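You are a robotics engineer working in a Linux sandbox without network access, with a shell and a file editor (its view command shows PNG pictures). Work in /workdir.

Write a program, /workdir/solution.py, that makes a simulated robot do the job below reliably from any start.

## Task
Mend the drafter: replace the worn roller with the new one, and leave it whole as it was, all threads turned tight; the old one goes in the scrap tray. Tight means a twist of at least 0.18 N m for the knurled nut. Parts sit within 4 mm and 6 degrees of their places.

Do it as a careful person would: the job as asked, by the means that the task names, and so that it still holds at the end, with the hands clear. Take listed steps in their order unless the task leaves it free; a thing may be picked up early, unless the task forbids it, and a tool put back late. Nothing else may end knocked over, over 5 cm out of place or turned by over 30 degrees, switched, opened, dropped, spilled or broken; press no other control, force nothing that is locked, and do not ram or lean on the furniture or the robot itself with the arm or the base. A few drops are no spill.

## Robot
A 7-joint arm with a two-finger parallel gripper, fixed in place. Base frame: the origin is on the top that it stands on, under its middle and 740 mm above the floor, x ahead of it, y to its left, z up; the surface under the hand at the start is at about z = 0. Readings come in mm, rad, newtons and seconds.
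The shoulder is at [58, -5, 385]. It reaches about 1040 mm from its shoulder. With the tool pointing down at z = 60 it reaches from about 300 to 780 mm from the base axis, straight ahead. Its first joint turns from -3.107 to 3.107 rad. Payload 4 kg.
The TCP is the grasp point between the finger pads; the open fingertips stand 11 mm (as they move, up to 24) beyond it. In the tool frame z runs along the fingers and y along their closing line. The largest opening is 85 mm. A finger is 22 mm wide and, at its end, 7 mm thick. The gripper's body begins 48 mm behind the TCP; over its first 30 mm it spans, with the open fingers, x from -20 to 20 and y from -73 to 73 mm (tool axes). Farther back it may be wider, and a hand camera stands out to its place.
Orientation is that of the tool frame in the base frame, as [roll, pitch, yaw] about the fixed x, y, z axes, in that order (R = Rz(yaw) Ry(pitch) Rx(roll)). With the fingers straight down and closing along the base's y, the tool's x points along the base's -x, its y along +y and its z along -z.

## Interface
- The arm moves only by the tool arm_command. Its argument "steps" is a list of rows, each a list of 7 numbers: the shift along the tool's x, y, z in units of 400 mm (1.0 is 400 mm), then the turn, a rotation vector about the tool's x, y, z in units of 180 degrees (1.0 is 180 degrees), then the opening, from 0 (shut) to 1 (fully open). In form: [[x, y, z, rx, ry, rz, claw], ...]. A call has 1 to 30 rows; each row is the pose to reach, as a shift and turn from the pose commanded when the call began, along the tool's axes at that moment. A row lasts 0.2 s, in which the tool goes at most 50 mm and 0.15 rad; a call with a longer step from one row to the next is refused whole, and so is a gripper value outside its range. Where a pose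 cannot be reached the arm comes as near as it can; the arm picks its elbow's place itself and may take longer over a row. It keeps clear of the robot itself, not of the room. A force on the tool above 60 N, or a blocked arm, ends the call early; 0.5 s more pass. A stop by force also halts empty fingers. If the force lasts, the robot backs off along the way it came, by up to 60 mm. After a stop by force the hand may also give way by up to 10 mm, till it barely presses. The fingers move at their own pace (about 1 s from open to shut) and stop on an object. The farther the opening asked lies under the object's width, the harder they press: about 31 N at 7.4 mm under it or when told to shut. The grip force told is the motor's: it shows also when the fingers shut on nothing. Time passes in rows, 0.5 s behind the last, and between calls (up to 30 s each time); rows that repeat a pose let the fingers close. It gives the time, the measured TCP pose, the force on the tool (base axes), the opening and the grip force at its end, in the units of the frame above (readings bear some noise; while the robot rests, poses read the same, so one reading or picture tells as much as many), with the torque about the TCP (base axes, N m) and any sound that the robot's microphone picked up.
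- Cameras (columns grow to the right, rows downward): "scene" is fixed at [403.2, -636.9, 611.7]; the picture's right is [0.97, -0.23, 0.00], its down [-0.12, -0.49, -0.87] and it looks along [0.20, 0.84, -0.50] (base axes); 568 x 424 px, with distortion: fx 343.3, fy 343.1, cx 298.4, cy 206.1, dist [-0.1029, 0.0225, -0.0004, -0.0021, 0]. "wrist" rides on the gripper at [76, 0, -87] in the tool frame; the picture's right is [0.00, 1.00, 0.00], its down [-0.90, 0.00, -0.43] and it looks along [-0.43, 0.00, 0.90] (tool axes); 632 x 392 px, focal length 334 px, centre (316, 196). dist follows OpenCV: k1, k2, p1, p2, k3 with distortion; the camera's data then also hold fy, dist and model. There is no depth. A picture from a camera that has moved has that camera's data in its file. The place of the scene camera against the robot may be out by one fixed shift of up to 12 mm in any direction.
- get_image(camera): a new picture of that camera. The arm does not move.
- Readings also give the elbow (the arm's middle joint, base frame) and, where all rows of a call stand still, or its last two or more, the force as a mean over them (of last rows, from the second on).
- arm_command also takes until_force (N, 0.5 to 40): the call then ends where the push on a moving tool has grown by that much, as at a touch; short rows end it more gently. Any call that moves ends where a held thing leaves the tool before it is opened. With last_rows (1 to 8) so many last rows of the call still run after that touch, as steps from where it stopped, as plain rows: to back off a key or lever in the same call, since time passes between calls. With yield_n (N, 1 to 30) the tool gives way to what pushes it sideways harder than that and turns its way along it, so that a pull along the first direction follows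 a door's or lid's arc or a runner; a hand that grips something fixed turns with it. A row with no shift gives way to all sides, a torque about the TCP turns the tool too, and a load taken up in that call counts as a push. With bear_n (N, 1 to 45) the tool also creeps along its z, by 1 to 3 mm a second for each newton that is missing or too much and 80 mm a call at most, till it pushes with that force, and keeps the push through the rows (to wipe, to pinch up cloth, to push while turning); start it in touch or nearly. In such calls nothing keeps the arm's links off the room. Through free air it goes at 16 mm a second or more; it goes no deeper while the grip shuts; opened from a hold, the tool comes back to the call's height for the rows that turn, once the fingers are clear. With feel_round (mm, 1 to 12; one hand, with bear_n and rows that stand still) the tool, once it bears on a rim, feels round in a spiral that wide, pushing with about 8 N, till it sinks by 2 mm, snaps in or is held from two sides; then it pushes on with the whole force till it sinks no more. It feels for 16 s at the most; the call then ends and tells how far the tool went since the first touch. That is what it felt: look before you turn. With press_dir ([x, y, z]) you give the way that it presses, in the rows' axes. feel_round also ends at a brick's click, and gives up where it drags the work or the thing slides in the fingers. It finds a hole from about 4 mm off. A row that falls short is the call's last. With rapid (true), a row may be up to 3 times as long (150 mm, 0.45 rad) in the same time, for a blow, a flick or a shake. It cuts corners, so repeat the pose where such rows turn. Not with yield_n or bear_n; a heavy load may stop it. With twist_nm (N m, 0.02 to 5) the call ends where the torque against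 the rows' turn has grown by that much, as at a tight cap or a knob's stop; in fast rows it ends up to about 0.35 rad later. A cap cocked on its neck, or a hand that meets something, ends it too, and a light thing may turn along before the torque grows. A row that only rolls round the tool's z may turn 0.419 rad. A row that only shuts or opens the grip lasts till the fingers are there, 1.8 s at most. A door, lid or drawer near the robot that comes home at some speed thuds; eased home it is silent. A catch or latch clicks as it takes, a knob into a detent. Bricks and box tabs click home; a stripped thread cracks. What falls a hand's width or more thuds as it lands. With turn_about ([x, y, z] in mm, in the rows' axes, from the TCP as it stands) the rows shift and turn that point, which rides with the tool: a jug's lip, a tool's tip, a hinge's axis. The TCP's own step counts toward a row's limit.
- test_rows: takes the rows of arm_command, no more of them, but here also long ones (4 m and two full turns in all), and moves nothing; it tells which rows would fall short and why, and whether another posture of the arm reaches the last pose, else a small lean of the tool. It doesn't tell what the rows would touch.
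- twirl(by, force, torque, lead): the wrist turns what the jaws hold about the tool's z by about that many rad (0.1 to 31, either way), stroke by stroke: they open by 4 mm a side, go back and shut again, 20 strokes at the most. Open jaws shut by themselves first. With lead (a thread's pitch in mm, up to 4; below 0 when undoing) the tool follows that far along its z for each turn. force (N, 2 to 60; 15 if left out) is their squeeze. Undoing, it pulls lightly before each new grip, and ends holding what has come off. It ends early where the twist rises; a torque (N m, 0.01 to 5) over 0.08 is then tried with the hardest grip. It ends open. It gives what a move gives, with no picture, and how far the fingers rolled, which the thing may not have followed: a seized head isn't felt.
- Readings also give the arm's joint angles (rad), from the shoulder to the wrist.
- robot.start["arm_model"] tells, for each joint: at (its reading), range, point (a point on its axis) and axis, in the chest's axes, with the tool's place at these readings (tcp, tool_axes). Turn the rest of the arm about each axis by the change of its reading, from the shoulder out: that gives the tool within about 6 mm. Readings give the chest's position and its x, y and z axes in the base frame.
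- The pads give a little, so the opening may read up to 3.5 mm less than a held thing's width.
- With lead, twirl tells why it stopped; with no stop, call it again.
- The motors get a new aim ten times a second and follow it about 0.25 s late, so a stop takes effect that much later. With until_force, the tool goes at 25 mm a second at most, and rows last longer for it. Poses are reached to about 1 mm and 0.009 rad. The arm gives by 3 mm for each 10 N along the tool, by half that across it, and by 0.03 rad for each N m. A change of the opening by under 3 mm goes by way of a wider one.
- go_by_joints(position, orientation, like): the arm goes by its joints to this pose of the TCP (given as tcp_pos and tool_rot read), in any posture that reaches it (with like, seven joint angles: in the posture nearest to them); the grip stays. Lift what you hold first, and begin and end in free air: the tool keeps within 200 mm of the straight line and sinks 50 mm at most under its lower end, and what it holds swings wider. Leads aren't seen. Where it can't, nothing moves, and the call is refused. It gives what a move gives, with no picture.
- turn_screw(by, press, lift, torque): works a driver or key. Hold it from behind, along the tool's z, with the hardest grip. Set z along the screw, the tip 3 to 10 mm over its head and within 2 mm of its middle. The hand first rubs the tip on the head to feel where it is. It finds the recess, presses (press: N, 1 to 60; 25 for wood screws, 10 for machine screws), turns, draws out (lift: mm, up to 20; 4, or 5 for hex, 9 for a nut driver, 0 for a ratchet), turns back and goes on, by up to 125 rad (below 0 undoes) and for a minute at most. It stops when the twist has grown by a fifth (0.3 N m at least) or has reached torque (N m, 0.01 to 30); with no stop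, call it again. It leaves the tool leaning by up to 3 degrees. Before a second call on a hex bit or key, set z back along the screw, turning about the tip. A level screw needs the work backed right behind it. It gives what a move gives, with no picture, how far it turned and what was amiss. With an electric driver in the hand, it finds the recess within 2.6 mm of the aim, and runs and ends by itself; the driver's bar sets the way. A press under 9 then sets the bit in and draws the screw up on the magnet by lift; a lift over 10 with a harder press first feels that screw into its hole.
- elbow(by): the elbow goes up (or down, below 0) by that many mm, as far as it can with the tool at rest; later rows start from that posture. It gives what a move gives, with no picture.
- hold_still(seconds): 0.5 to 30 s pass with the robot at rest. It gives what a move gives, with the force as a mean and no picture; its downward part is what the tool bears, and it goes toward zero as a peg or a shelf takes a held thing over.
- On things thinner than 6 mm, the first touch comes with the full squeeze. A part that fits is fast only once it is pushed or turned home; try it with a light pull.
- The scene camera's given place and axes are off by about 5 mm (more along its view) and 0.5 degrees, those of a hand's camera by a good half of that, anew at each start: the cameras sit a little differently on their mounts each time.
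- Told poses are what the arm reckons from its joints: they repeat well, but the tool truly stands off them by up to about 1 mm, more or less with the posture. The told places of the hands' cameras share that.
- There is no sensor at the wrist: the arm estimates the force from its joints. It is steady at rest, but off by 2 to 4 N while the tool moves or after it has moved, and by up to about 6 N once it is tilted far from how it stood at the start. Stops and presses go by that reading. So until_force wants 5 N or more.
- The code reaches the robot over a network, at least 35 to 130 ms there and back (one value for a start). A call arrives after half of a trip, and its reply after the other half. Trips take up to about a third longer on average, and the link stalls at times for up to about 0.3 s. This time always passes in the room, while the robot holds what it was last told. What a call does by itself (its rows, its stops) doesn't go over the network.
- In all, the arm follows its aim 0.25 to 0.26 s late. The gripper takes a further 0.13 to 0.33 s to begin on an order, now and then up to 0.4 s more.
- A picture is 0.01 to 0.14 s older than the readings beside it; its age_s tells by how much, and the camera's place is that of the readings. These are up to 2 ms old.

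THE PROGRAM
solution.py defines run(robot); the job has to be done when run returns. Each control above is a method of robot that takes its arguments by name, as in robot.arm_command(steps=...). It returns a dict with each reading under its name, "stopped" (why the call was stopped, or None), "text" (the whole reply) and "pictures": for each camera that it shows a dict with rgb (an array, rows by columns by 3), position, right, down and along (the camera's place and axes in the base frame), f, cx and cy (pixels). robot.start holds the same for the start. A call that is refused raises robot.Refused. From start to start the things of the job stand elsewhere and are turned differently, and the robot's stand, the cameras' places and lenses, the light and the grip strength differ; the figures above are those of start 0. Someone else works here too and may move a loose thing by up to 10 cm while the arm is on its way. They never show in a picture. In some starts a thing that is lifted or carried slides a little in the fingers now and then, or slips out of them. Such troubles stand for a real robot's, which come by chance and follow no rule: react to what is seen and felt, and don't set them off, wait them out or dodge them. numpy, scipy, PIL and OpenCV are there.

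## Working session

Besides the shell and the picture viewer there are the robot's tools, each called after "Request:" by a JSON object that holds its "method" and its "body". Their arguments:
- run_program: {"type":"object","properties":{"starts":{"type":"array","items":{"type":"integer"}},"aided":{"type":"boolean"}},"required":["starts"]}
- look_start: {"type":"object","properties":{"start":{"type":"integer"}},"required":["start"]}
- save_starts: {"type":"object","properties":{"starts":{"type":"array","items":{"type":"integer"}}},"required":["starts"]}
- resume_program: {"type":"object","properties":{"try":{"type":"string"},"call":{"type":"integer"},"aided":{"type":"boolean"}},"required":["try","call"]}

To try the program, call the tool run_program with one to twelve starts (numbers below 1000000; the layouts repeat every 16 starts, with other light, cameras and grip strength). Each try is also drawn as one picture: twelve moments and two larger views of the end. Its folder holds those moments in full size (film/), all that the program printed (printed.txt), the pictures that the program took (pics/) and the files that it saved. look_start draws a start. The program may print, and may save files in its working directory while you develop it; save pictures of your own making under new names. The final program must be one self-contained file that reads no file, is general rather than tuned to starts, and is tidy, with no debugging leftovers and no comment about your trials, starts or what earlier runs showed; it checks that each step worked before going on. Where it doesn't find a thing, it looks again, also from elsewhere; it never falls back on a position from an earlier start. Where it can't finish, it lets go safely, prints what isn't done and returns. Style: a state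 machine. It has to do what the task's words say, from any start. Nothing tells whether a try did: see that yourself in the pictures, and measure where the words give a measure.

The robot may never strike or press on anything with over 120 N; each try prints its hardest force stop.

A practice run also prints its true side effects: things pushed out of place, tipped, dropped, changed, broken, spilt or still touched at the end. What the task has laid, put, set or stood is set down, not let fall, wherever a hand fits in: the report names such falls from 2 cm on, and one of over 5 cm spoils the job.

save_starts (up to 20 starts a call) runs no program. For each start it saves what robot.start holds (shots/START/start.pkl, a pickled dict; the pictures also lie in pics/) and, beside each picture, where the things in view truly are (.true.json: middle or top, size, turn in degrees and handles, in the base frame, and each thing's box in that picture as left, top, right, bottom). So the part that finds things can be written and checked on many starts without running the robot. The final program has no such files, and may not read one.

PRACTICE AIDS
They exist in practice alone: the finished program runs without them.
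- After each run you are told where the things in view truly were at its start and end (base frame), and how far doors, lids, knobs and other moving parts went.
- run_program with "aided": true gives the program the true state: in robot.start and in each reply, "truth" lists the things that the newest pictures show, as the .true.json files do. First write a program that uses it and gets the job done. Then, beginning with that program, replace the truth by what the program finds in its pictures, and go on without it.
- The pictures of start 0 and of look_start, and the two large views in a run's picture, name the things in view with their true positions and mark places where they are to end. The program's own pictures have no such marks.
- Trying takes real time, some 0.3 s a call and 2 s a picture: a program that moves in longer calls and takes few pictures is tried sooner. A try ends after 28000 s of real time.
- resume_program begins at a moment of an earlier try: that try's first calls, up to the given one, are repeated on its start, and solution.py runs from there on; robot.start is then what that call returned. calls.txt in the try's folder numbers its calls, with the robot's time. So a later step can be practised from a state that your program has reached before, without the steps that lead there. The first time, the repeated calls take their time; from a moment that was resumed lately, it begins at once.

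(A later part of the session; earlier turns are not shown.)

```bash
cd /workdir && cat src/30_view.py src/35_search.py
```

```text
# ---------------------------------------------------------------- pictures

# Hue of each material against the bench top: (log red/green, log blue/green), tolerance.
HUES = {
    "teal": ((-0.75, 0.04), (0.45, 0.35)),
    "orange": ((0.75, -0.17), (0.38, 0.26)),
    "red": ((0.90, 0.00), (0.38, 0.22)),
    "gold": ((0.20, -0.75), (0.26, 0.48)),
    "brown": ((0.42, -0.38), (0.20, 0.28)),
}
# Mix of red, green and blue that drops most at the rim of each material.
CONTRASTS = {
    "teal": (-1.0, 0.5, 0.5),
    "orange": (1.0, -1.0, 0.0),
    "red": (1.0, -1.0, 0.0),
    "gold": (0.0, 1.0, -1.0),
    "brown": (0.3, 0.7, -1.0),
    "dark": (-0.6, 0.0, -0.2),
}


def bench_colour(rgb):
    """The commonest greyish colour of a picture, which is that of the bench top."""
    pixels = cv2.blur(rgb, (5, 5))[::4, ::4].reshape(-1, 3).astype(float) + 4
    hue = np.log(pixels[:, [0, 2]] / pixels[:, [1]])
    keep = (pixels[:, 1] > 65) & (pixels.max(1) < 235) & (np.abs(hue - (0.02, -0.11)) < 0.16).all(1)
    if keep.sum() < 100:
        return np.array([122.0, 120.0, 108.0])
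    for reach in (0.08, 0.05, 0.04):
        near = keep & (np.abs(hue - np.median(hue[keep], axis=0)) < reach).all(1)
        keep = near if near.sum() > 50 else keep
    return np.median(pixels[keep], axis=0)


def camera_pose(picture):
    T = pose(picture["position"])
    axes = np.array([picture["right"], picture["down"], picture["along"]], float).T
    T[:3, :3] = Rotation.from_matrix(axes).as_matrix()
    return T


class View:
    """One picture, white-balanced on the bench top, with its camera."""

    def __init__(self, picture, grey=None):
        rgb = picture["rgb"]
        self.grey = grey = bench_colour(rgb) if grey is None else grey
        self.rgb = (rgb.astype(np.float32) + 4) * (grey.mean() / grey).astype(np.float32)
        self.size = np.array(rgb.shape[1::-1])
        self.camera = camera_pose(picture)
        self.focal = np.array([picture["f"], picture.get("fy") or picture["f"]])
        self.centre = np.array([picture["cx"], picture["cy"]])
        self.dist = picture.get("dist")
        self.clear = np.ones(rgb.shape[:2], np.uint8)
        log = np.log(cv2.GaussianBlur(self.rgb, (0, 0), 0.8))
        self.hue = log[..., [0, 2]] - log[..., [1]]
        self.light = log.mean(axis=2)
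        self.maps = {}

    def pixels(self, local):
        """Pixels of points given in the camera's frame."""
        xy = local[:, :2] / np.maximum(local[:, 2:], 5.0)
        if self.dist is not None:
            r2 = np.minimum((xy ** 2).sum(1, keepdims=True), 2.0)
            xy = xy * (1 + self.dist[0] * r2 + self.dist[1] * r2 ** 2)
        return xy * self.focal + self.centre

    def project(self, points):
        return self.pixels(apply(inv(self.camera), points))

    def without(self, solids, margin=3):
        """The same view, in which what these solids (base frame) cover is not to be trusted."""
        cover = np.zeros_like(self.clear)
        for solid in solids:
            cv2.fillConvexPoly(cover, cv2.convexHull(np.round(self.project(solid)).astype(np.int32)), 1)
        view = copy.copy(self)
        view.clear = self.clear & (1 - cv2.dilate(cover, patch(2 * margin + 1)))
        return view

    def likeness(self, colour):
        """From 0 to 1, how much each pixel has the material's hue."""
        if colour not in self.maps:
            middle, tolerance = np.array(HUES[colour], np.float32)
            off = np.linalg.norm((self.hue - middle) / tolerance, axis=2)
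            self.maps[colour] = np.clip(2.5 * (1.2 - off), 0, 1)
        return self.maps[colour]

    def contrast(self, colour):
        key = colour, "contrast"
        if key not in self.maps:
            mix = self.rgb @ np.array(CONTRASTS[colour], np.float32)
            self.maps[key] = cv2.GaussianBlur(mix, (0, 0), 0.8)
        return self.maps[key]


def patch(size):
    return np.ones((size, size), np.uint8)


def sample(image, uv):
    uv = np.asarray(uv, np.float32)
    grid = uv if uv.ndim == 3 else uv[:, None]
    values = cv2.remap(image, grid[..., 0], grid[..., 1], cv2.INTER_LINEAR)
    return values if uv.ndim == 3 else values[:, 0]


# ---------------------------------------------------------------- fitting a model to pictures

def outline(view, T, model):
    """Points on the visible outline of each solid: (colour, model points, outward normals)."""
    clear = view.clear.copy()
    for solid in reversed(model):
        uv = view.project(apply(T, solid.points))
        ring = cv2.convexHull(uv.astype(np.float32), returnPoints=False)[:, 0]
        if solid.colour and len(ring) > 2:
            ring = np.append(ring, ring[0])
            sides = np.diff(uv[ring], axis=0)
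            arc = np.r_[0, np.cumsum(np.linalg.norm(sides, axis=1) + 1e-9)]
            at = np.arange(1.0, arc[-1], np.clip(arc[-1] / 80, 2.0, 8.0))[:2000]
            k = np.searchsorted(arc, at) - 1
            share = ((at - arc[k]) / (arc[k + 1] - arc[k]))[:, None]
            points = solid.points[ring[k]] * (1 - share) + solid.points[ring[k + 1]] * share
            normals = sides[k, ::-1] * (1, -1) / (arc[k + 1] - arc[k])[:, None]
            if len(at):
                here = view.project(apply(T, points))
                seen = (sample(clear, here) > 0) & (here > 3).all(1) & (here < view.size - 4).all(1)
                seen &= (points - solid.points.mean(0)) @ T[2, :3] > solid.above
                if seen.any():
                    yield solid.colour, points[seen], normals[seen] * (-1 if solid.hollow else 1)
        if not solid.hollow:
            hull = cv2.convexHull(np.round(uv).astype(np.int32))
            cv2.fillConvexPoly(clear, hull, 0)
            cv2.polylines(clear, [hull], True, 0, 5)


def find_rim(view, colour, uv, normals, reach):
    """How far along each normal the material ends (px), and whether it clearly does."""
    steps = np.arange(-reach - 1.5, reach + 1.6, 0.5)
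    by_hue = reach > 4 and colour in HUES
    image = view.likeness(colour) if by_hue else view.contrast(colour)
    rays = uv[:, None] + steps[None, :, None] * normals[:, None]
    profile = sample(image, np.clip(rays, 0, view.size - 1))
    drop = profile[:, :-4] - profile[:, 4:]
    steps = steps[2:-2]
    best = np.argmax(drop * (1 - 0.4 * np.abs(steps) / reach), axis=1)
    rows = np.arange(len(uv))
    for _ in range(2):
        best = np.clip(best, 1, len(steps) - 2)
        best += np.argmax([drop[rows, best + d] for d in (-1, 0, 1)], axis=0) - 1
    inner = np.clip(best, 1, len(steps) - 2)
    before, peak, after = (drop[rows, inner + d] for d in (-1, 0, 1))
    offset = steps[inner] + 0.25 * (before - after) / np.minimum(before - 2 * peak + after, -1e-6)
    return offset, (best == inner) & (peak > (0.25 if by_hue else 6.0))


class Fit:
    """The pose T at which a model's outline lies best on the rims in some views.

    spread tells how far T may lie from the guess, as shifts (mm) and turns (rad) in its own
    axes. With mount_spread, the camera's error on its mount is found as well. quality is the
    share of the visible outline that lies on a rim.
    """

    def __init__(self, views, model, guess, spread, reach=12, mount_spread=(FIXED,) * 6):
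        scale = np.r_[spread, mount_spread].astype(float)
        x = np.zeros(12)
        self.quality = 0.0
        for r in [r for r in (24, 24, 12, 12, 6, 6) if r <= reach] + [3, 3, 2, 2]:
            self.T, self.mount = guess @ pose(x[:3], x[3:6]), pose(x[6:9], x[9:])
            slopes, offsets, total = self.measure(views, model, r)
            if len(offsets) < 12:
                self.quality = 0.0
                return
            slopes, step = slopes * scale, np.zeros(12)
            for cut in (r, r / 2, r / 3, r / 4):
                weight = 1 / (1 + ((offsets - slopes @ step) / cut) ** 2) ** 2 / max(1.0, r / 3) ** 2
                weighted = slopes.T * weight
                step = np.linalg.solve(weighted @ slopes + np.eye(12), weighted @ offsets - x / scale)
            x += step * scale
            self.quality = np.sum(np.abs(offsets - slopes @ step) < 1.0) / total
        self.T, self.mount = guess @ pose(x[:3], x[3:6]), pose(x[6:9], x[9:])

    def measure(self, views, model, reach):
        slopes, offsets, total = [np.zeros((0, 12))], [np.zeros(0)], 0
        for view in views:
            to_camera = inv(view.camera @ self.mount) @ self.T
            for colour, points, normals in outline(view, view.camera @ to_camera, model):
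                local = apply(to_camera, points)
                offset, good = find_rim(view, colour, view.pixels(local), normals, reach)
                slope = normals * view.focal / local[:, 2:]
                slope = np.c_[slope, -(slope * local[:, :2]).sum(1) / local[:, 2]]
                own = slope @ to_camera[:3, :3]
                slopes.append(np.c_[own, np.cross(points, own), -slope, -np.cross(local, slope)][good])
                offsets.append(offset[good])
                total += len(points)
        return np.vstack(slopes), np.concatenate(offsets), total



# ---------------------------------------------------------------- searching the bench

class Plan:
    """A square grid on which views are laid together as if seen from straight above."""

    def __init__(self, centre, half, cell=3.0):
        steps = np.arange(-half, half + cell, cell)
        self.cell = cell
        self.xy = np.dstack(np.meshgrid(centre[0] + steps, centre[1] + steps))

    def layer(self, views, image_of, height):
        """The mean of the views' images on a level plane; 0 where none of them sees it."""
        points = np.dstack([self.xy, np.full(self.xy.shape[:2], height)]).reshape(-1, 3)
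        total = count = 0
        for view in views:
            uv = view.project(points).reshape(self.xy.shape)
            seen = sample(view.clear, uv).astype(np.float32)
            total, count = total + seen * sample(image_of(view), uv), count + seen
        return total / np.maximum(count, 1)

    def stencil(self, solids, yaw):
        """A filter that answers 1 to a colour that fills these solids and ends around them."""
        half = int((max(np.hypot(*solid.points[:, :2].T).max() for solid in solids) + 20) / self.cell)
        inside = np.zeros((2 * half + 1,) * 2, np.uint8)
        for solid in solids:
            corners = apply(level((0, 0, 0), yaw), solid.points)[:, :2] / self.cell + half
            cv2.fillConvexPoly(inside, cv2.convexHull(np.round(corners).astype(np.int32)), 1)
        away = cv2.distanceTransform(1 - inside, cv2.DIST_L2, 3) * self.cell
        around = (away > 6) & (away < 18)
        return (inside / inside.sum() - around / around.sum()).astype(np.float32)

    def search(self, views, model, height, heading, count=5):
        """The level poses, within a quarter turn of a heading, where the model's colours match best."""
        layers = []
        for colour in sorted({solid.colour for solid in model} & set(HUES)):
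            solids = [solid for solid in model if solid.colour == colour and not solid.hollow]
            middle = height + np.mean([solid.points[:, 2].mean() for solid in solids])
            layers.append((self.layer(views, lambda view: view.likeness(colour), middle), solids))
        yaws = heading + np.arange(-18, 18) * np.pi / 36
        scores = np.array([np.mean([cv2.filter2D(image, -1, self.stencil(solids, yaw),
                                                 borderType=cv2.BORDER_CONSTANT)
                                    for image, solids in layers], axis=0) for yaw in yaws])
        best, found = scores.max(axis=0), []
        for _ in range(count):
            cell = np.unravel_index(np.argmax(best), best.shape)
            yaw = yaws[np.argmax(scores[:, cell[0], cell[1]])]
            found.append((best[cell], level((*self.xy[cell], height), yaw)))
            best[np.linalg.norm(self.xy - self.xy[cell], axis=2) < 30] = -1
        return found
```

```bash
cd /workdir && cat src/40_room.py src/50_arm.py
```

```text
class Room:
    """Where the bench top is bare and where tall things stand, from views around the stand."""

    def __init__(self, views, stand):
        ring = apply(stand, [(145 * np.cos(a), 110 * np.sin(a), 0) for a in np.arange(0, 6.28, 0.1)])
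        bare = {view: self.bare_top(view, ring) for view in views}
        self.tall = {view: self.tall_things(view, bare[view]) for view in views}
        self.plan = Plan(stand[:3, 3], 450)
        self.bare = (self.plan.layer(views, bare.get, 0.0) > 0.6).astype(np.uint8)

    @staticmethod
    def bare_top(view, ring):
        """The even grey areas that reach up to a ring of points around the stand."""
        light = cv2.GaussianBlur(view.light, (0, 0), 1.0)
        slope = np.hypot(cv2.Sobel(light, -1, 1, 0), cv2.Sobel(light, -1, 0, 1)) / 8
        grey = (np.abs(cv2.blur(view.hue, (5, 5))) < (0.10, 0.11)).all(axis=2) & (view.clear > 0)
        even = grey & (slope < 0.03) & (light > np.median(light[grey]) - 0.6)
        _, areas = cv2.connectedComponents(cv2.erode(even.astype(np.uint8), patch(3)), connectivity=4)
        uv = np.round(view.project(ring)).astype(int)
        uv = uv[((uv >= 0) & (uv < view.size)).all(axis=1)]
        labels, hits = np.unique(areas[uv[:, 1], uv[:, 0]], return_counts=True)
        return cv2.dilate(np.isin(areas, labels[(labels > 0) & (hits >= 3)]).astype(np.float32), patch(5))

    @staticmethod
    def tall_things(view, bare):
        """The pale areas that are not bench: paper, walls and the arm itself."""
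        grey = (np.abs(cv2.blur(view.hue, (5, 5))) < 0.16).all(axis=2) & (view.clear > 0)
        pale = grey & (bare == 0) & (view.light > np.median(view.light[grey]))
        pale = cv2.morphologyEx(pale.astype(np.uint8), cv2.MORPH_OPEN, patch(7))
        pale = cv2.morphologyEx(pale, cv2.MORPH_CLOSE, patch(21))
        for shape in cv2.findContours(pale, cv2.RETR_EXTERNAL, cv2.CHAIN_APPROX_SIMPLE)[0]:
            cv2.fillConvexPoly(pale, cv2.convexHull(shape), int(cv2.contourArea(shape) > 1500))
        return pale

    def blocked(self, points):
        """Which points may lie in a tall thing: no view sees past them or the ground below."""
        both = np.vstack([points, points * (1, 1, 0)])
        seen = free = np.zeros(len(both), bool)
        for view, tall in self.tall.items():
            uv = view.project(both)
            here = sample(view.clear, uv) > 0
            seen, free = seen | here, free | (here & (sample(tall, uv) == 0))
        return seen[len(points):] & ~free.reshape(2, -1).any(axis=0) & (points[:, 2] < TALLEST)

    def clearance(self, taken):
        """For each cell of the plan, the distance to what is not bare or is taken by these solids."""
        bare = self.bare.copy()
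        for points in taken:
            corners = np.round((points[:, :2] - self.plan.xy[0, 0]) / self.plan.cell).astype(np.int32)
            cv2.fillConvexPoly(bare, cv2.convexHull(corners), 0)
        return cv2.distanceTransform(np.pad(bare, 1), cv2.DIST_L2, 3)[1:-1, 1:-1] * self.plan.cell


# ---------------------------------------------------------------- the arm

DOWN = pose(turn=(0, np.pi, 0))
SHOULDER = np.array([60.0, 0.0, 385.0])
WRIST = (0.0, 0.0, -310.0)
WRIST_REACH = (252.0, 715.0)
ROLL_LIMIT = 2.85
FULL_OPENING = 85.0
CARRY_HEIGHT = 160.0
SAFE_HEIGHT = 330.0
SURVEY_HEIGHT = 390.0

# Points on the gripper's body, the camera and the wrist, in the tool's frame.
HAND = np.vstack([box((-22, 22), (-68, -35, 35, 68), (-46, -80)),
                  box((45, 75, 105), (-48, 0, 48), (-70, -110)),
                  cylinder(52, (-120, -190), 2)[::5]])


class Setback(Exception):
    """A step did not work out and has to be tried again."""


def fingers(opening):
    """The solids of the two fingers at this opening, in the tool's frame."""
    tip, half = 24.2 - 13.2 * (opening / FULL_OPENING) ** 2.7, opening / 2
    pads = [box((-11, 11), (s * half, s * (half + 8)), (tip - 38, tip)) for s in SIDES]
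    links = [np.vstack([box((-18, 18), (s * half, s * (half + 18)), (tip - 32, tip - 45)),
                        box((-20, 20), (s * 10, s * 73), (-48, -60))]) for s in SIDES]
    return pads + links


def azimuth(place):
    return np.arctan2(place[1] - SHOULDER[1], place[0] - SHOULDER[0])


def radius(place):
    return np.hypot(place[0] - SHOULDER[0], place[1] - SHOULDER[1])


def at_radius(place, distance):
    return SHOULDER * (1, 1, 0) + distance * unit(azimuth(place)) + place[2] * UP


def tool_pose(place, roll, lean=(0, 0, 0)):
    """The tool pointing down; at a roll of 0 the wrist is mid-range, with the camera outward."""
    return level(place, azimuth(place) - np.pi + roll) @ DOWN @ pose(turn=lean)


def roll_of(T):
    return wrap(yaw_of(T) - azimuth(T[:3, 3]))


def in_reach(T):
    return WRIST_REACH[0] < np.linalg.norm(apply(T, WRIST) - SHOULDER) < WRIST_REACH[1]


def brought_in(T):
    """The pose shifted toward the middle of the arm's range till it is in reach."""
    for _ in range(60):
        if in_reach(T):
            break
        T = pose(5 * np.sign(480 - radius(T[:3, 3])) * unit(azimuth(T[:3, 3]))) @ T
    return T


class Arm:
    """Moves the tool. Each move is planned from the measured pose, which cancels its offset."""

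    def __init__(self, robot):
        self.robot = robot
        self.reading = robot.start
        self.opening = min(robot.start["grip_width"], FULL_OPENING)

    @property
    def tool(self):
        T = pose(self.reading["tcp_pos"])
        T[:3, :3] = Rotation.from_euler("xyz", self.reading["tool_rot"]).as_matrix()
        return T

    @property
    def width(self):
        return self.reading["grip_width"]

    @property
    def roll(self):
        last_joint = self.reading["joint angles"][6]
        return last_joint + wrap(roll_of(self.tool) - last_joint)

    def call(self, name, **arguments):
        """Runs one of the robot's controls and tells why it stopped, if it did."""
        try:
            self.reading = getattr(self.robot, name)(**arguments)
        except self.robot.Refused as refusal:
            raise Setback(f"{name} was refused: {refusal}") from refusal
        return self.reading["stopped"]

    def rows(self, steps, **limits):
        """Sends poses given in the frame of the tool as it is commanded now."""
        rows = [np.r_[step[:3, 3] / 400, turn_of(step) / np.pi, self.opening / FULL_OPENING] for step in steps]
        return self.call("arm_command", steps=np.array(rows).tolist(), **limits)

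    def path(self, goal, stride=47):
        """Poses a row apart, on a line that keeps clear of the base and within the wrist's range."""
        ends, rolls = [], (self.roll, self.roll + wrap(roll_of(goal) - self.roll))
        if abs(rolls[1]) > max(ROLL_LIMIT + 0.1, abs(rolls[0]) + 0.1):
            rolls = rolls[0], roll_of(goal)
        for T, roll in zip((self.tool, goal), rolls):
            ends.append(np.r_[T[:3, 3], roll, turn_of(inv(tool_pose(T[:3, 3], roll)) @ T)])
        nearest = min(radius(end) for end in ends)
        for count in range(int(np.linalg.norm((ends[1] - ends[0])[:3]) / stride) + 1, 400):
            stops = np.linspace(*ends, count + 1)
            poses = [tool_pose(at_radius(s, max(radius(s), nearest)), s[3], s[4:]) for s in stops]
            steps = [inv(a) @ b for a, b in zip(poses, poses[1:])]
            if all(np.linalg.norm(s[:3, 3]) < 48 and np.linalg.norm(turn_of(s)) < 0.145 for s in steps):
                break
        return poses[1:]

    def follow(self, poses, **limits):
        """Goes through the poses and tells why it stopped, if it did."""
        origin, poses = self.tool, poses + poses[-1:]
        for first in range(0, len(poses), 20):
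            leg = poses[first:first + 20]
            stopped = self.rows([inv(origin) @ T for T in leg], **limits)
            if stopped:
                return stopped
            origin = leg[-1]
        return None

    def move(self, goal):
        stopped = self.follow(self.path(goal))
        if stopped or np.linalg.norm(self.tool[:3, 3] - goal[:3, 3]) > 8:
            raise Setback(f"a move ended early: {stopped or 'out of reach'}")

    def feel(self, goal, force=8):
        """Moves gently and tells whether something stopped the tool on the way."""
        stopped = self.follow(self.path(goal, 2.5), until_force=force)
        if stopped and "left the tool" in stopped:
            raise Setback("the part slipped out of the fingers")
        return bool(stopped)

    def spin(self, angle, pull=0.0, pace=0.41, **limits):
        """Draws the tool back by `pull`, then rolls it, anticlockwise from above; tells why it stopped."""
        turns = np.linspace(0, -angle, int(np.ceil(abs(angle) / pace)) + 1)
        return self.rows([pose((0, 0, -pull), (0, 0, turn)) for turn in [*turns, -angle]], **limits)

    def rise_to(self, height):
        if self.tool[2, 3] < height - 5:
            self.move(brought_in(raised(self.tool, height - self.tool[2, 3])))

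    def set_jaws(self, opening):
        self.opening = opening
        self.rows([np.eye(4)] * 3)

    def unfold(self, goal):
        """Goes to this pose in the plain posture, with the elbow on top."""
        try:
            self.call("go_by_joints", position=goal[:3, 3].tolist(),
                      orientation=Rotation.from_matrix(goal[:3, :3]).as_euler("xyz").tolist(),
                      like=[float(azimuth(goal[:3, 3])), 0.3, 0.0, 1.55, 0.0, 1.3, float(roll_of(goal))])
        except Setback as setback:
            print(f"{setback}; going there in the present posture")
        self.move(goal)
```

```bash
cd /workdir && cat src/60_bench.py
```

```text
# ---------------------------------------------------------------- the workplace

Place = Enum("Place", "SEATED LOOSE PARKED SCRAPPED")


class Part:
    """A part of the drafter: its seat on the stand, and the pose T where it was last known."""

    def __init__(self, name, kind, seat, place=Place.SEATED):
        self.name, self.kind, self.seat, self.place = name, kind, seat, place
        self.T = self.spot = None
        self.lift, self.tight = 0.0, False


def hold_of(kind):
    """The tool's pose in the frame of a part that it grips."""
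    return pose(kind.hold) @ DOWN


def lookout(place, roll):
    """A tool pose from which the hand's camera overlooks a place."""
    return tool_pose(at_radius(np.r_[place[:2], SURVEY_HEIGHT], np.clip(radius(place) - 60, 300, 600)), roll)


class Bench:
    """Knows where the stand, the tray and the parts are, finds them again and gets the hand there."""

    def __init__(self, robot, arm):
        self.robot, self.arm = robot, arm
        self.grey, self.mount = None, np.eye(4)
        self.stand = self.tray = self.room = None
        self.parts, self.spurned = [], []
        self.held, self.grip = None, np.eye(4)

    # -- pictures

    def picture(self, camera):
        return self.robot.get_image(camera=camera)["pictures"][camera]

    def look(self):
        view = View(self.picture("wrist"), self.grey)
        view.camera = view.camera @ self.mount
        hand = [apply(self.arm.tool, solid) for solid in fingers(self.arm.width)]
        return view.without(hand, 3 if self.room else 12)

    def seated(self):
        return assembly([(part.kind, raised(part.seat, part.lift))
                         for part in self.parts if part.place is Place.SEATED])

    def solids(self, parts):
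        """The solids of these parts where they are now, in the base frame."""
        poses = [self.arm.tool @ self.grip if part is self.held else part.T for part in parts]
        return [apply(T, solid.points) for part, T in zip(parts, poses) if T is not None
                for solid in part.kind.model]

    def past_load(self, view):
        return view.without(self.solids([self.held] if self.held else []))

    # -- moving about

    def hits(self, T):
        """How many points of the hand and its load would run into something at this tool pose."""
        points = apply(inv(self.stand) @ T, HAND)
        inside = np.zeros(len(points), bool)
        for solid in self.seated():
            inside |= ((points > solid.points.min(0) - 4) & (points < solid.points.max(0) + 4)).all(axis=1)
        load = [apply(self.grip, box(*np.outer(self.held.kind.size, SIDES)))] if self.held else []
        return inside.sum() + self.room.blocked(apply(T, np.vstack([HAND] + load))).sum()

    def effort(self, T):
        """How awkward a tool pose is to work in."""
        roll = roll_of(T)
        if abs(roll) > ROLL_LIMIT or not (in_reach(T) and in_reach(backed(T, 40))):
            return np.inf
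        return (2 * self.hits(T) + 6 * tilt_of(T) + max(0.0, abs(roll) - 1.6)
                + 0.1 * abs(roll - self.arm.roll))

    @staticmethod
    def easiest(options, cost):
        costs = [cost(option) for option in options]
        if not costs or min(costs) == np.inf:
            raise Setback("the place is out of reach")
        return options[int(np.argmin(costs))]

    def travel(self, goal, height=CARRY_HEIGHT):
        """Brings the tool over the goal at this height, by a way that is clear."""
        goal = brought_in(raised(goal, height - goal[2, 3]))
        self.arm.rise_to(min(height, SAFE_HEIGHT))
        if self.room:
            hits = [self.hits(T) for T in [self.arm.tool] + self.arm.path(goal)]
            if max(hits) > max(hits[0], hits[-1]):
                self.arm.rise_to(SAFE_HEIGHT)
                self.arm.move(brought_in(raised(goal, max(0.0, SAFE_HEIGHT - height))))
        self.arm.move(goal)

    def look_around(self, place):
        """Yields views of a place from high above, in three directions."""
        for roll in sorted((1.57, 0.0, -1.57), reverse=bool(self.arm.roll > 0)):
            self.travel(lookout(place, roll), SURVEY_HEIGHT)
            yield self.look()

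    # -- finding things

    def matches(self, plan, views, model, height, heading):
        """Scores and poses where the model's colours show, leaving out the leaflet's pictures."""
        return [(score, T) for score, T in plan.search(views, model, height, heading)
                if score > 0.3 and not (self.room and self.room.blocked(T[None, :3, 3])[0])]

    def spot(self, views, model, height, spread, near, half):
        """The pose of the model's best match around the pose `near`; None if there is no good one."""
        best, found = 0.6, None
        for score, guess in self.matches(Plan(near[:3, 3], half), views, model, height, yaw_of(near)):
            fit = Fit(views, model, guess, spread)
            if score + 0.5 * fit.quality > best:
                best, found = score + 0.5 * fit.quality, fit.T if fit.quality > 0.2 else guess
        return found

    def spot_stand(self, views, near, half=400):
        return self.spot(views, self.seated() if self.parts else WHOLE, 0.0, STANDING, near, half)

    def spot_tray(self, views, near, half=450):
        bars = self.solids([part for part in self.parts if part.kind is BAR])
        return self.spot([view.without(bars) for view in views], TRAY, 0.0, STANDING, near, half)

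    def spot_part(self, part, views, near, half=450):
        kind = part.kind
        others = self.solids([other for other in self.parts if other is not part and other.kind is kind])
        return self.spot([view.without(others) for view in views], kind.model, kind.size[2] + 3, kind.lying, near, half)

    def likely_places(self, model, height, last):
        """Yields where to look for a thing: where it was, where the fixed camera shows it, all round."""
        heading = 0.0
        if last is not None:
            heading = yaw_of(last)
            yield last
        for _, T in self.matches(Plan(SHOULDER, 860, 4.0), [View(self.picture("scene"))], model, height, heading)[:2]:
            yield T
        middle = azimuth((self.arm.tool if self.stand is None else self.stand)[:3, 3])
        for turn in (0.0, 0.7, -0.7):
            yield level(SHOULDER + 520 * unit(middle + turn), heading)

    def hunt(self, name, model, height, last, spot):
        """Looks from one place after another till spot(views, near) finds the thing."""
        for near in self.likely_places(model, height, last):
            for view in self.look_around(near[:3, 3]):
                T = spot([self.past_load(view)], near)
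                if T is not None:
                    return T
        raise Setback(f"the {name} is nowhere to be seen")

    def find_part(self, part):
        self.arm.opening = FULL_OPENING
        part.T = self.hunt(part.name, part.kind.model, part.kind.size[2], part.T,
                           lambda views, near: self.spot_part(part, views, near))

    def find_tray(self):
        self.tray = self.hunt("tray", TRAY, 0.0, self.tray, self.spot_tray)

    def set_stand(self, T):
        self.stand = T
        for part in self.parts:
            if part.place is Place.SEATED:
                part.T = T @ raised(part.seat, part.lift)

    def check_stand(self, view):
        """Updates the stand's pose from close by. If it is not there, finds it anew."""
        fit = Fit([self.past_load(view)], self.seated(), self.stand, NUDGED)
        if fit.quality < 0.35:
            self.set_stand(self.hunt("drafter", self.seated(), 0.0, self.stand, self.spot_stand))
            raise Setback("the drafter was not where it had been")
        self.set_stand(fit.T)

    def check_grip(self, view):
        """Updates the held part's pose in the hand."""
        kind = self.held.kind
        if abs(self.arm.width - kind.width) > 3.5:
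            raise Setback(f"the {self.held.name} is not between the fingers")
        fit = Fit([view], kind.model, self.arm.tool @ self.grip, kind.gripped, 24)
        if fit.quality > 0.4:
            self.grip = inv(self.arm.tool) @ fit.T

    def check_nut(self, nut, view):
        """Updates how far a nut on its stud stands above its seat."""
        seat = self.stand @ nut.seat
        fit = Fit([view], NUT.model, raised(seat, THREAD / 2), ON_STUD)
        if fit.quality < 0.3:
            nut.place = Place.LOOSE
            raise Setback("the nut is not to be seen on its stud")
        self.set_lift(nut, fit.T[2, 3] - seat[2, 3])

    def set_lift(self, nut, lift):
        nut.lift = float(np.clip(lift, 0, THREAD))
        self.set_stand(self.stand)

    # -- the first look round

    def survey(self):
        """Finds the stand and its worn roller, calibrates the hand's camera and maps the bench."""
        self.room, self.parts = None, []
        self.arm.rise_to(SURVEY_HEIGHT)
        self.arm.opening = FULL_OPENING
        stand = self.find_stand()
        wide = list(self.look_around(stand[:3, 3]))
        stand = Fit(wide, WHOLE, stand, STANDING, 12, MOUNT_ERROR).T
        self.parts = self.list_parts(wide, stand)
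        close = []
        for roll in sorted((1.57, -1.57), reverse=bool(self.arm.roll > 0)):
            self.travel(tool_pose((stand @ self.parts[-2].seat)[:3, 3], roll), 145)
            close.append(self.look())
        fit = Fit(wide + close, self.seated(), stand, STANDING, 12, MOUNT_ERROR)
        if fit.quality < 0.5:
            raise Setback("the views of the drafter don't agree")
        self.mount = self.mount @ fit.mount
        for view in wide:
            view.camera = view.camera @ fit.mount
        self.set_stand(fit.T)
        self.room = Room(wide, self.stand)
        return wide

    def find_stand(self):
        for near in self.likely_places(WHOLE, 0.0, None):
            self.arm.unfold(lookout(near[:3, 3], 1.57))
            view = self.look()
            stand = self.spot_stand([view], near)
            if stand is not None:
                self.grey = view.grey
                return level((*stand[:2, 3], 0), yaw_of(stand))
        raise Setback("the drafter is nowhere to be seen")

    @staticmethod
    def list_parts(views, stand):
        """The rollers, the weighting arm and the nuts; the roller that is not teal is the worn one."""
        teal = [np.mean([sample(view.likeness("teal"), view.project(apply(stand @ seat, COT_TOPS))) for view in views])
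                for seat in ROLLER_SEATS]
        if min(teal) > 0.5 * np.median(teal):
            raise Setback("no roller looks worn")
        rollers = [Part("worn roller", WORN_ROLLER, seat) if share == min(teal) else Part("roller", NEW_ROLLER, seat)
                   for share, seat in zip(teal, ROLLER_SEATS)]
        seats = sorted(NUT_SEATS, key=lambda seat: radius((stand @ seat)[:3, 3]))
        return rollers + [Part("weighting arm", BAR, BAR_SEAT), Part("near nut", NUT, seats[0]),
                          Part("far nut", NUT, seats[1])]

    def parking(self, part):
        """A bare place on the bench near the part's seat, with room for the hand."""
        length, width, height = part.kind.size
        others = [other for other in self.parts if other is not part]
        taken = self.solids(others) + self.spurned + [apply(self.stand, FRAME[0].points)]
        taken += [apply(other.spot, other.kind.model[0].points) for other in others if other.spot is not None]
        clearance, plan = self.room.clearance(taken), self.room.plan
        places = plan.xy[::4, ::4].reshape(-1, 2)
        places = places[np.abs(radius(places.T) - 485) < 195]
        away = np.linalg.norm(places - (self.stand @ part.seat)[:2, 3], axis=1)
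        options = []
        for yaw in np.arange(0, np.pi, np.pi / 18 if length > width else np.pi):
            spine = places[:, None] + np.outer(np.linspace(-1, 1, 13) * (length - width), unit(yaw)[:2])
            margin = sample(clearance, (spine - plan.xy[0, 0]) / plan.cell).min(axis=1) - width
            costs = 0.2 * np.maximum(0, 40 - margin) + 0.01 * away
            options += [(costs[k], level((*places[k], height), yaw)) for k in np.argsort(costs)[:40] if margin[k] > 10]
        options = sorted(options, key=lambda option: option[0])[:80]
        twins = [twin @ hold_of(part.kind) for twin in part.kind.twins[::len(part.kind.twins) // 4 or 1]]
        return self.easiest(options, lambda option: option[0] + min(self.effort(option[1] @ T) for T in twins))[1]
```

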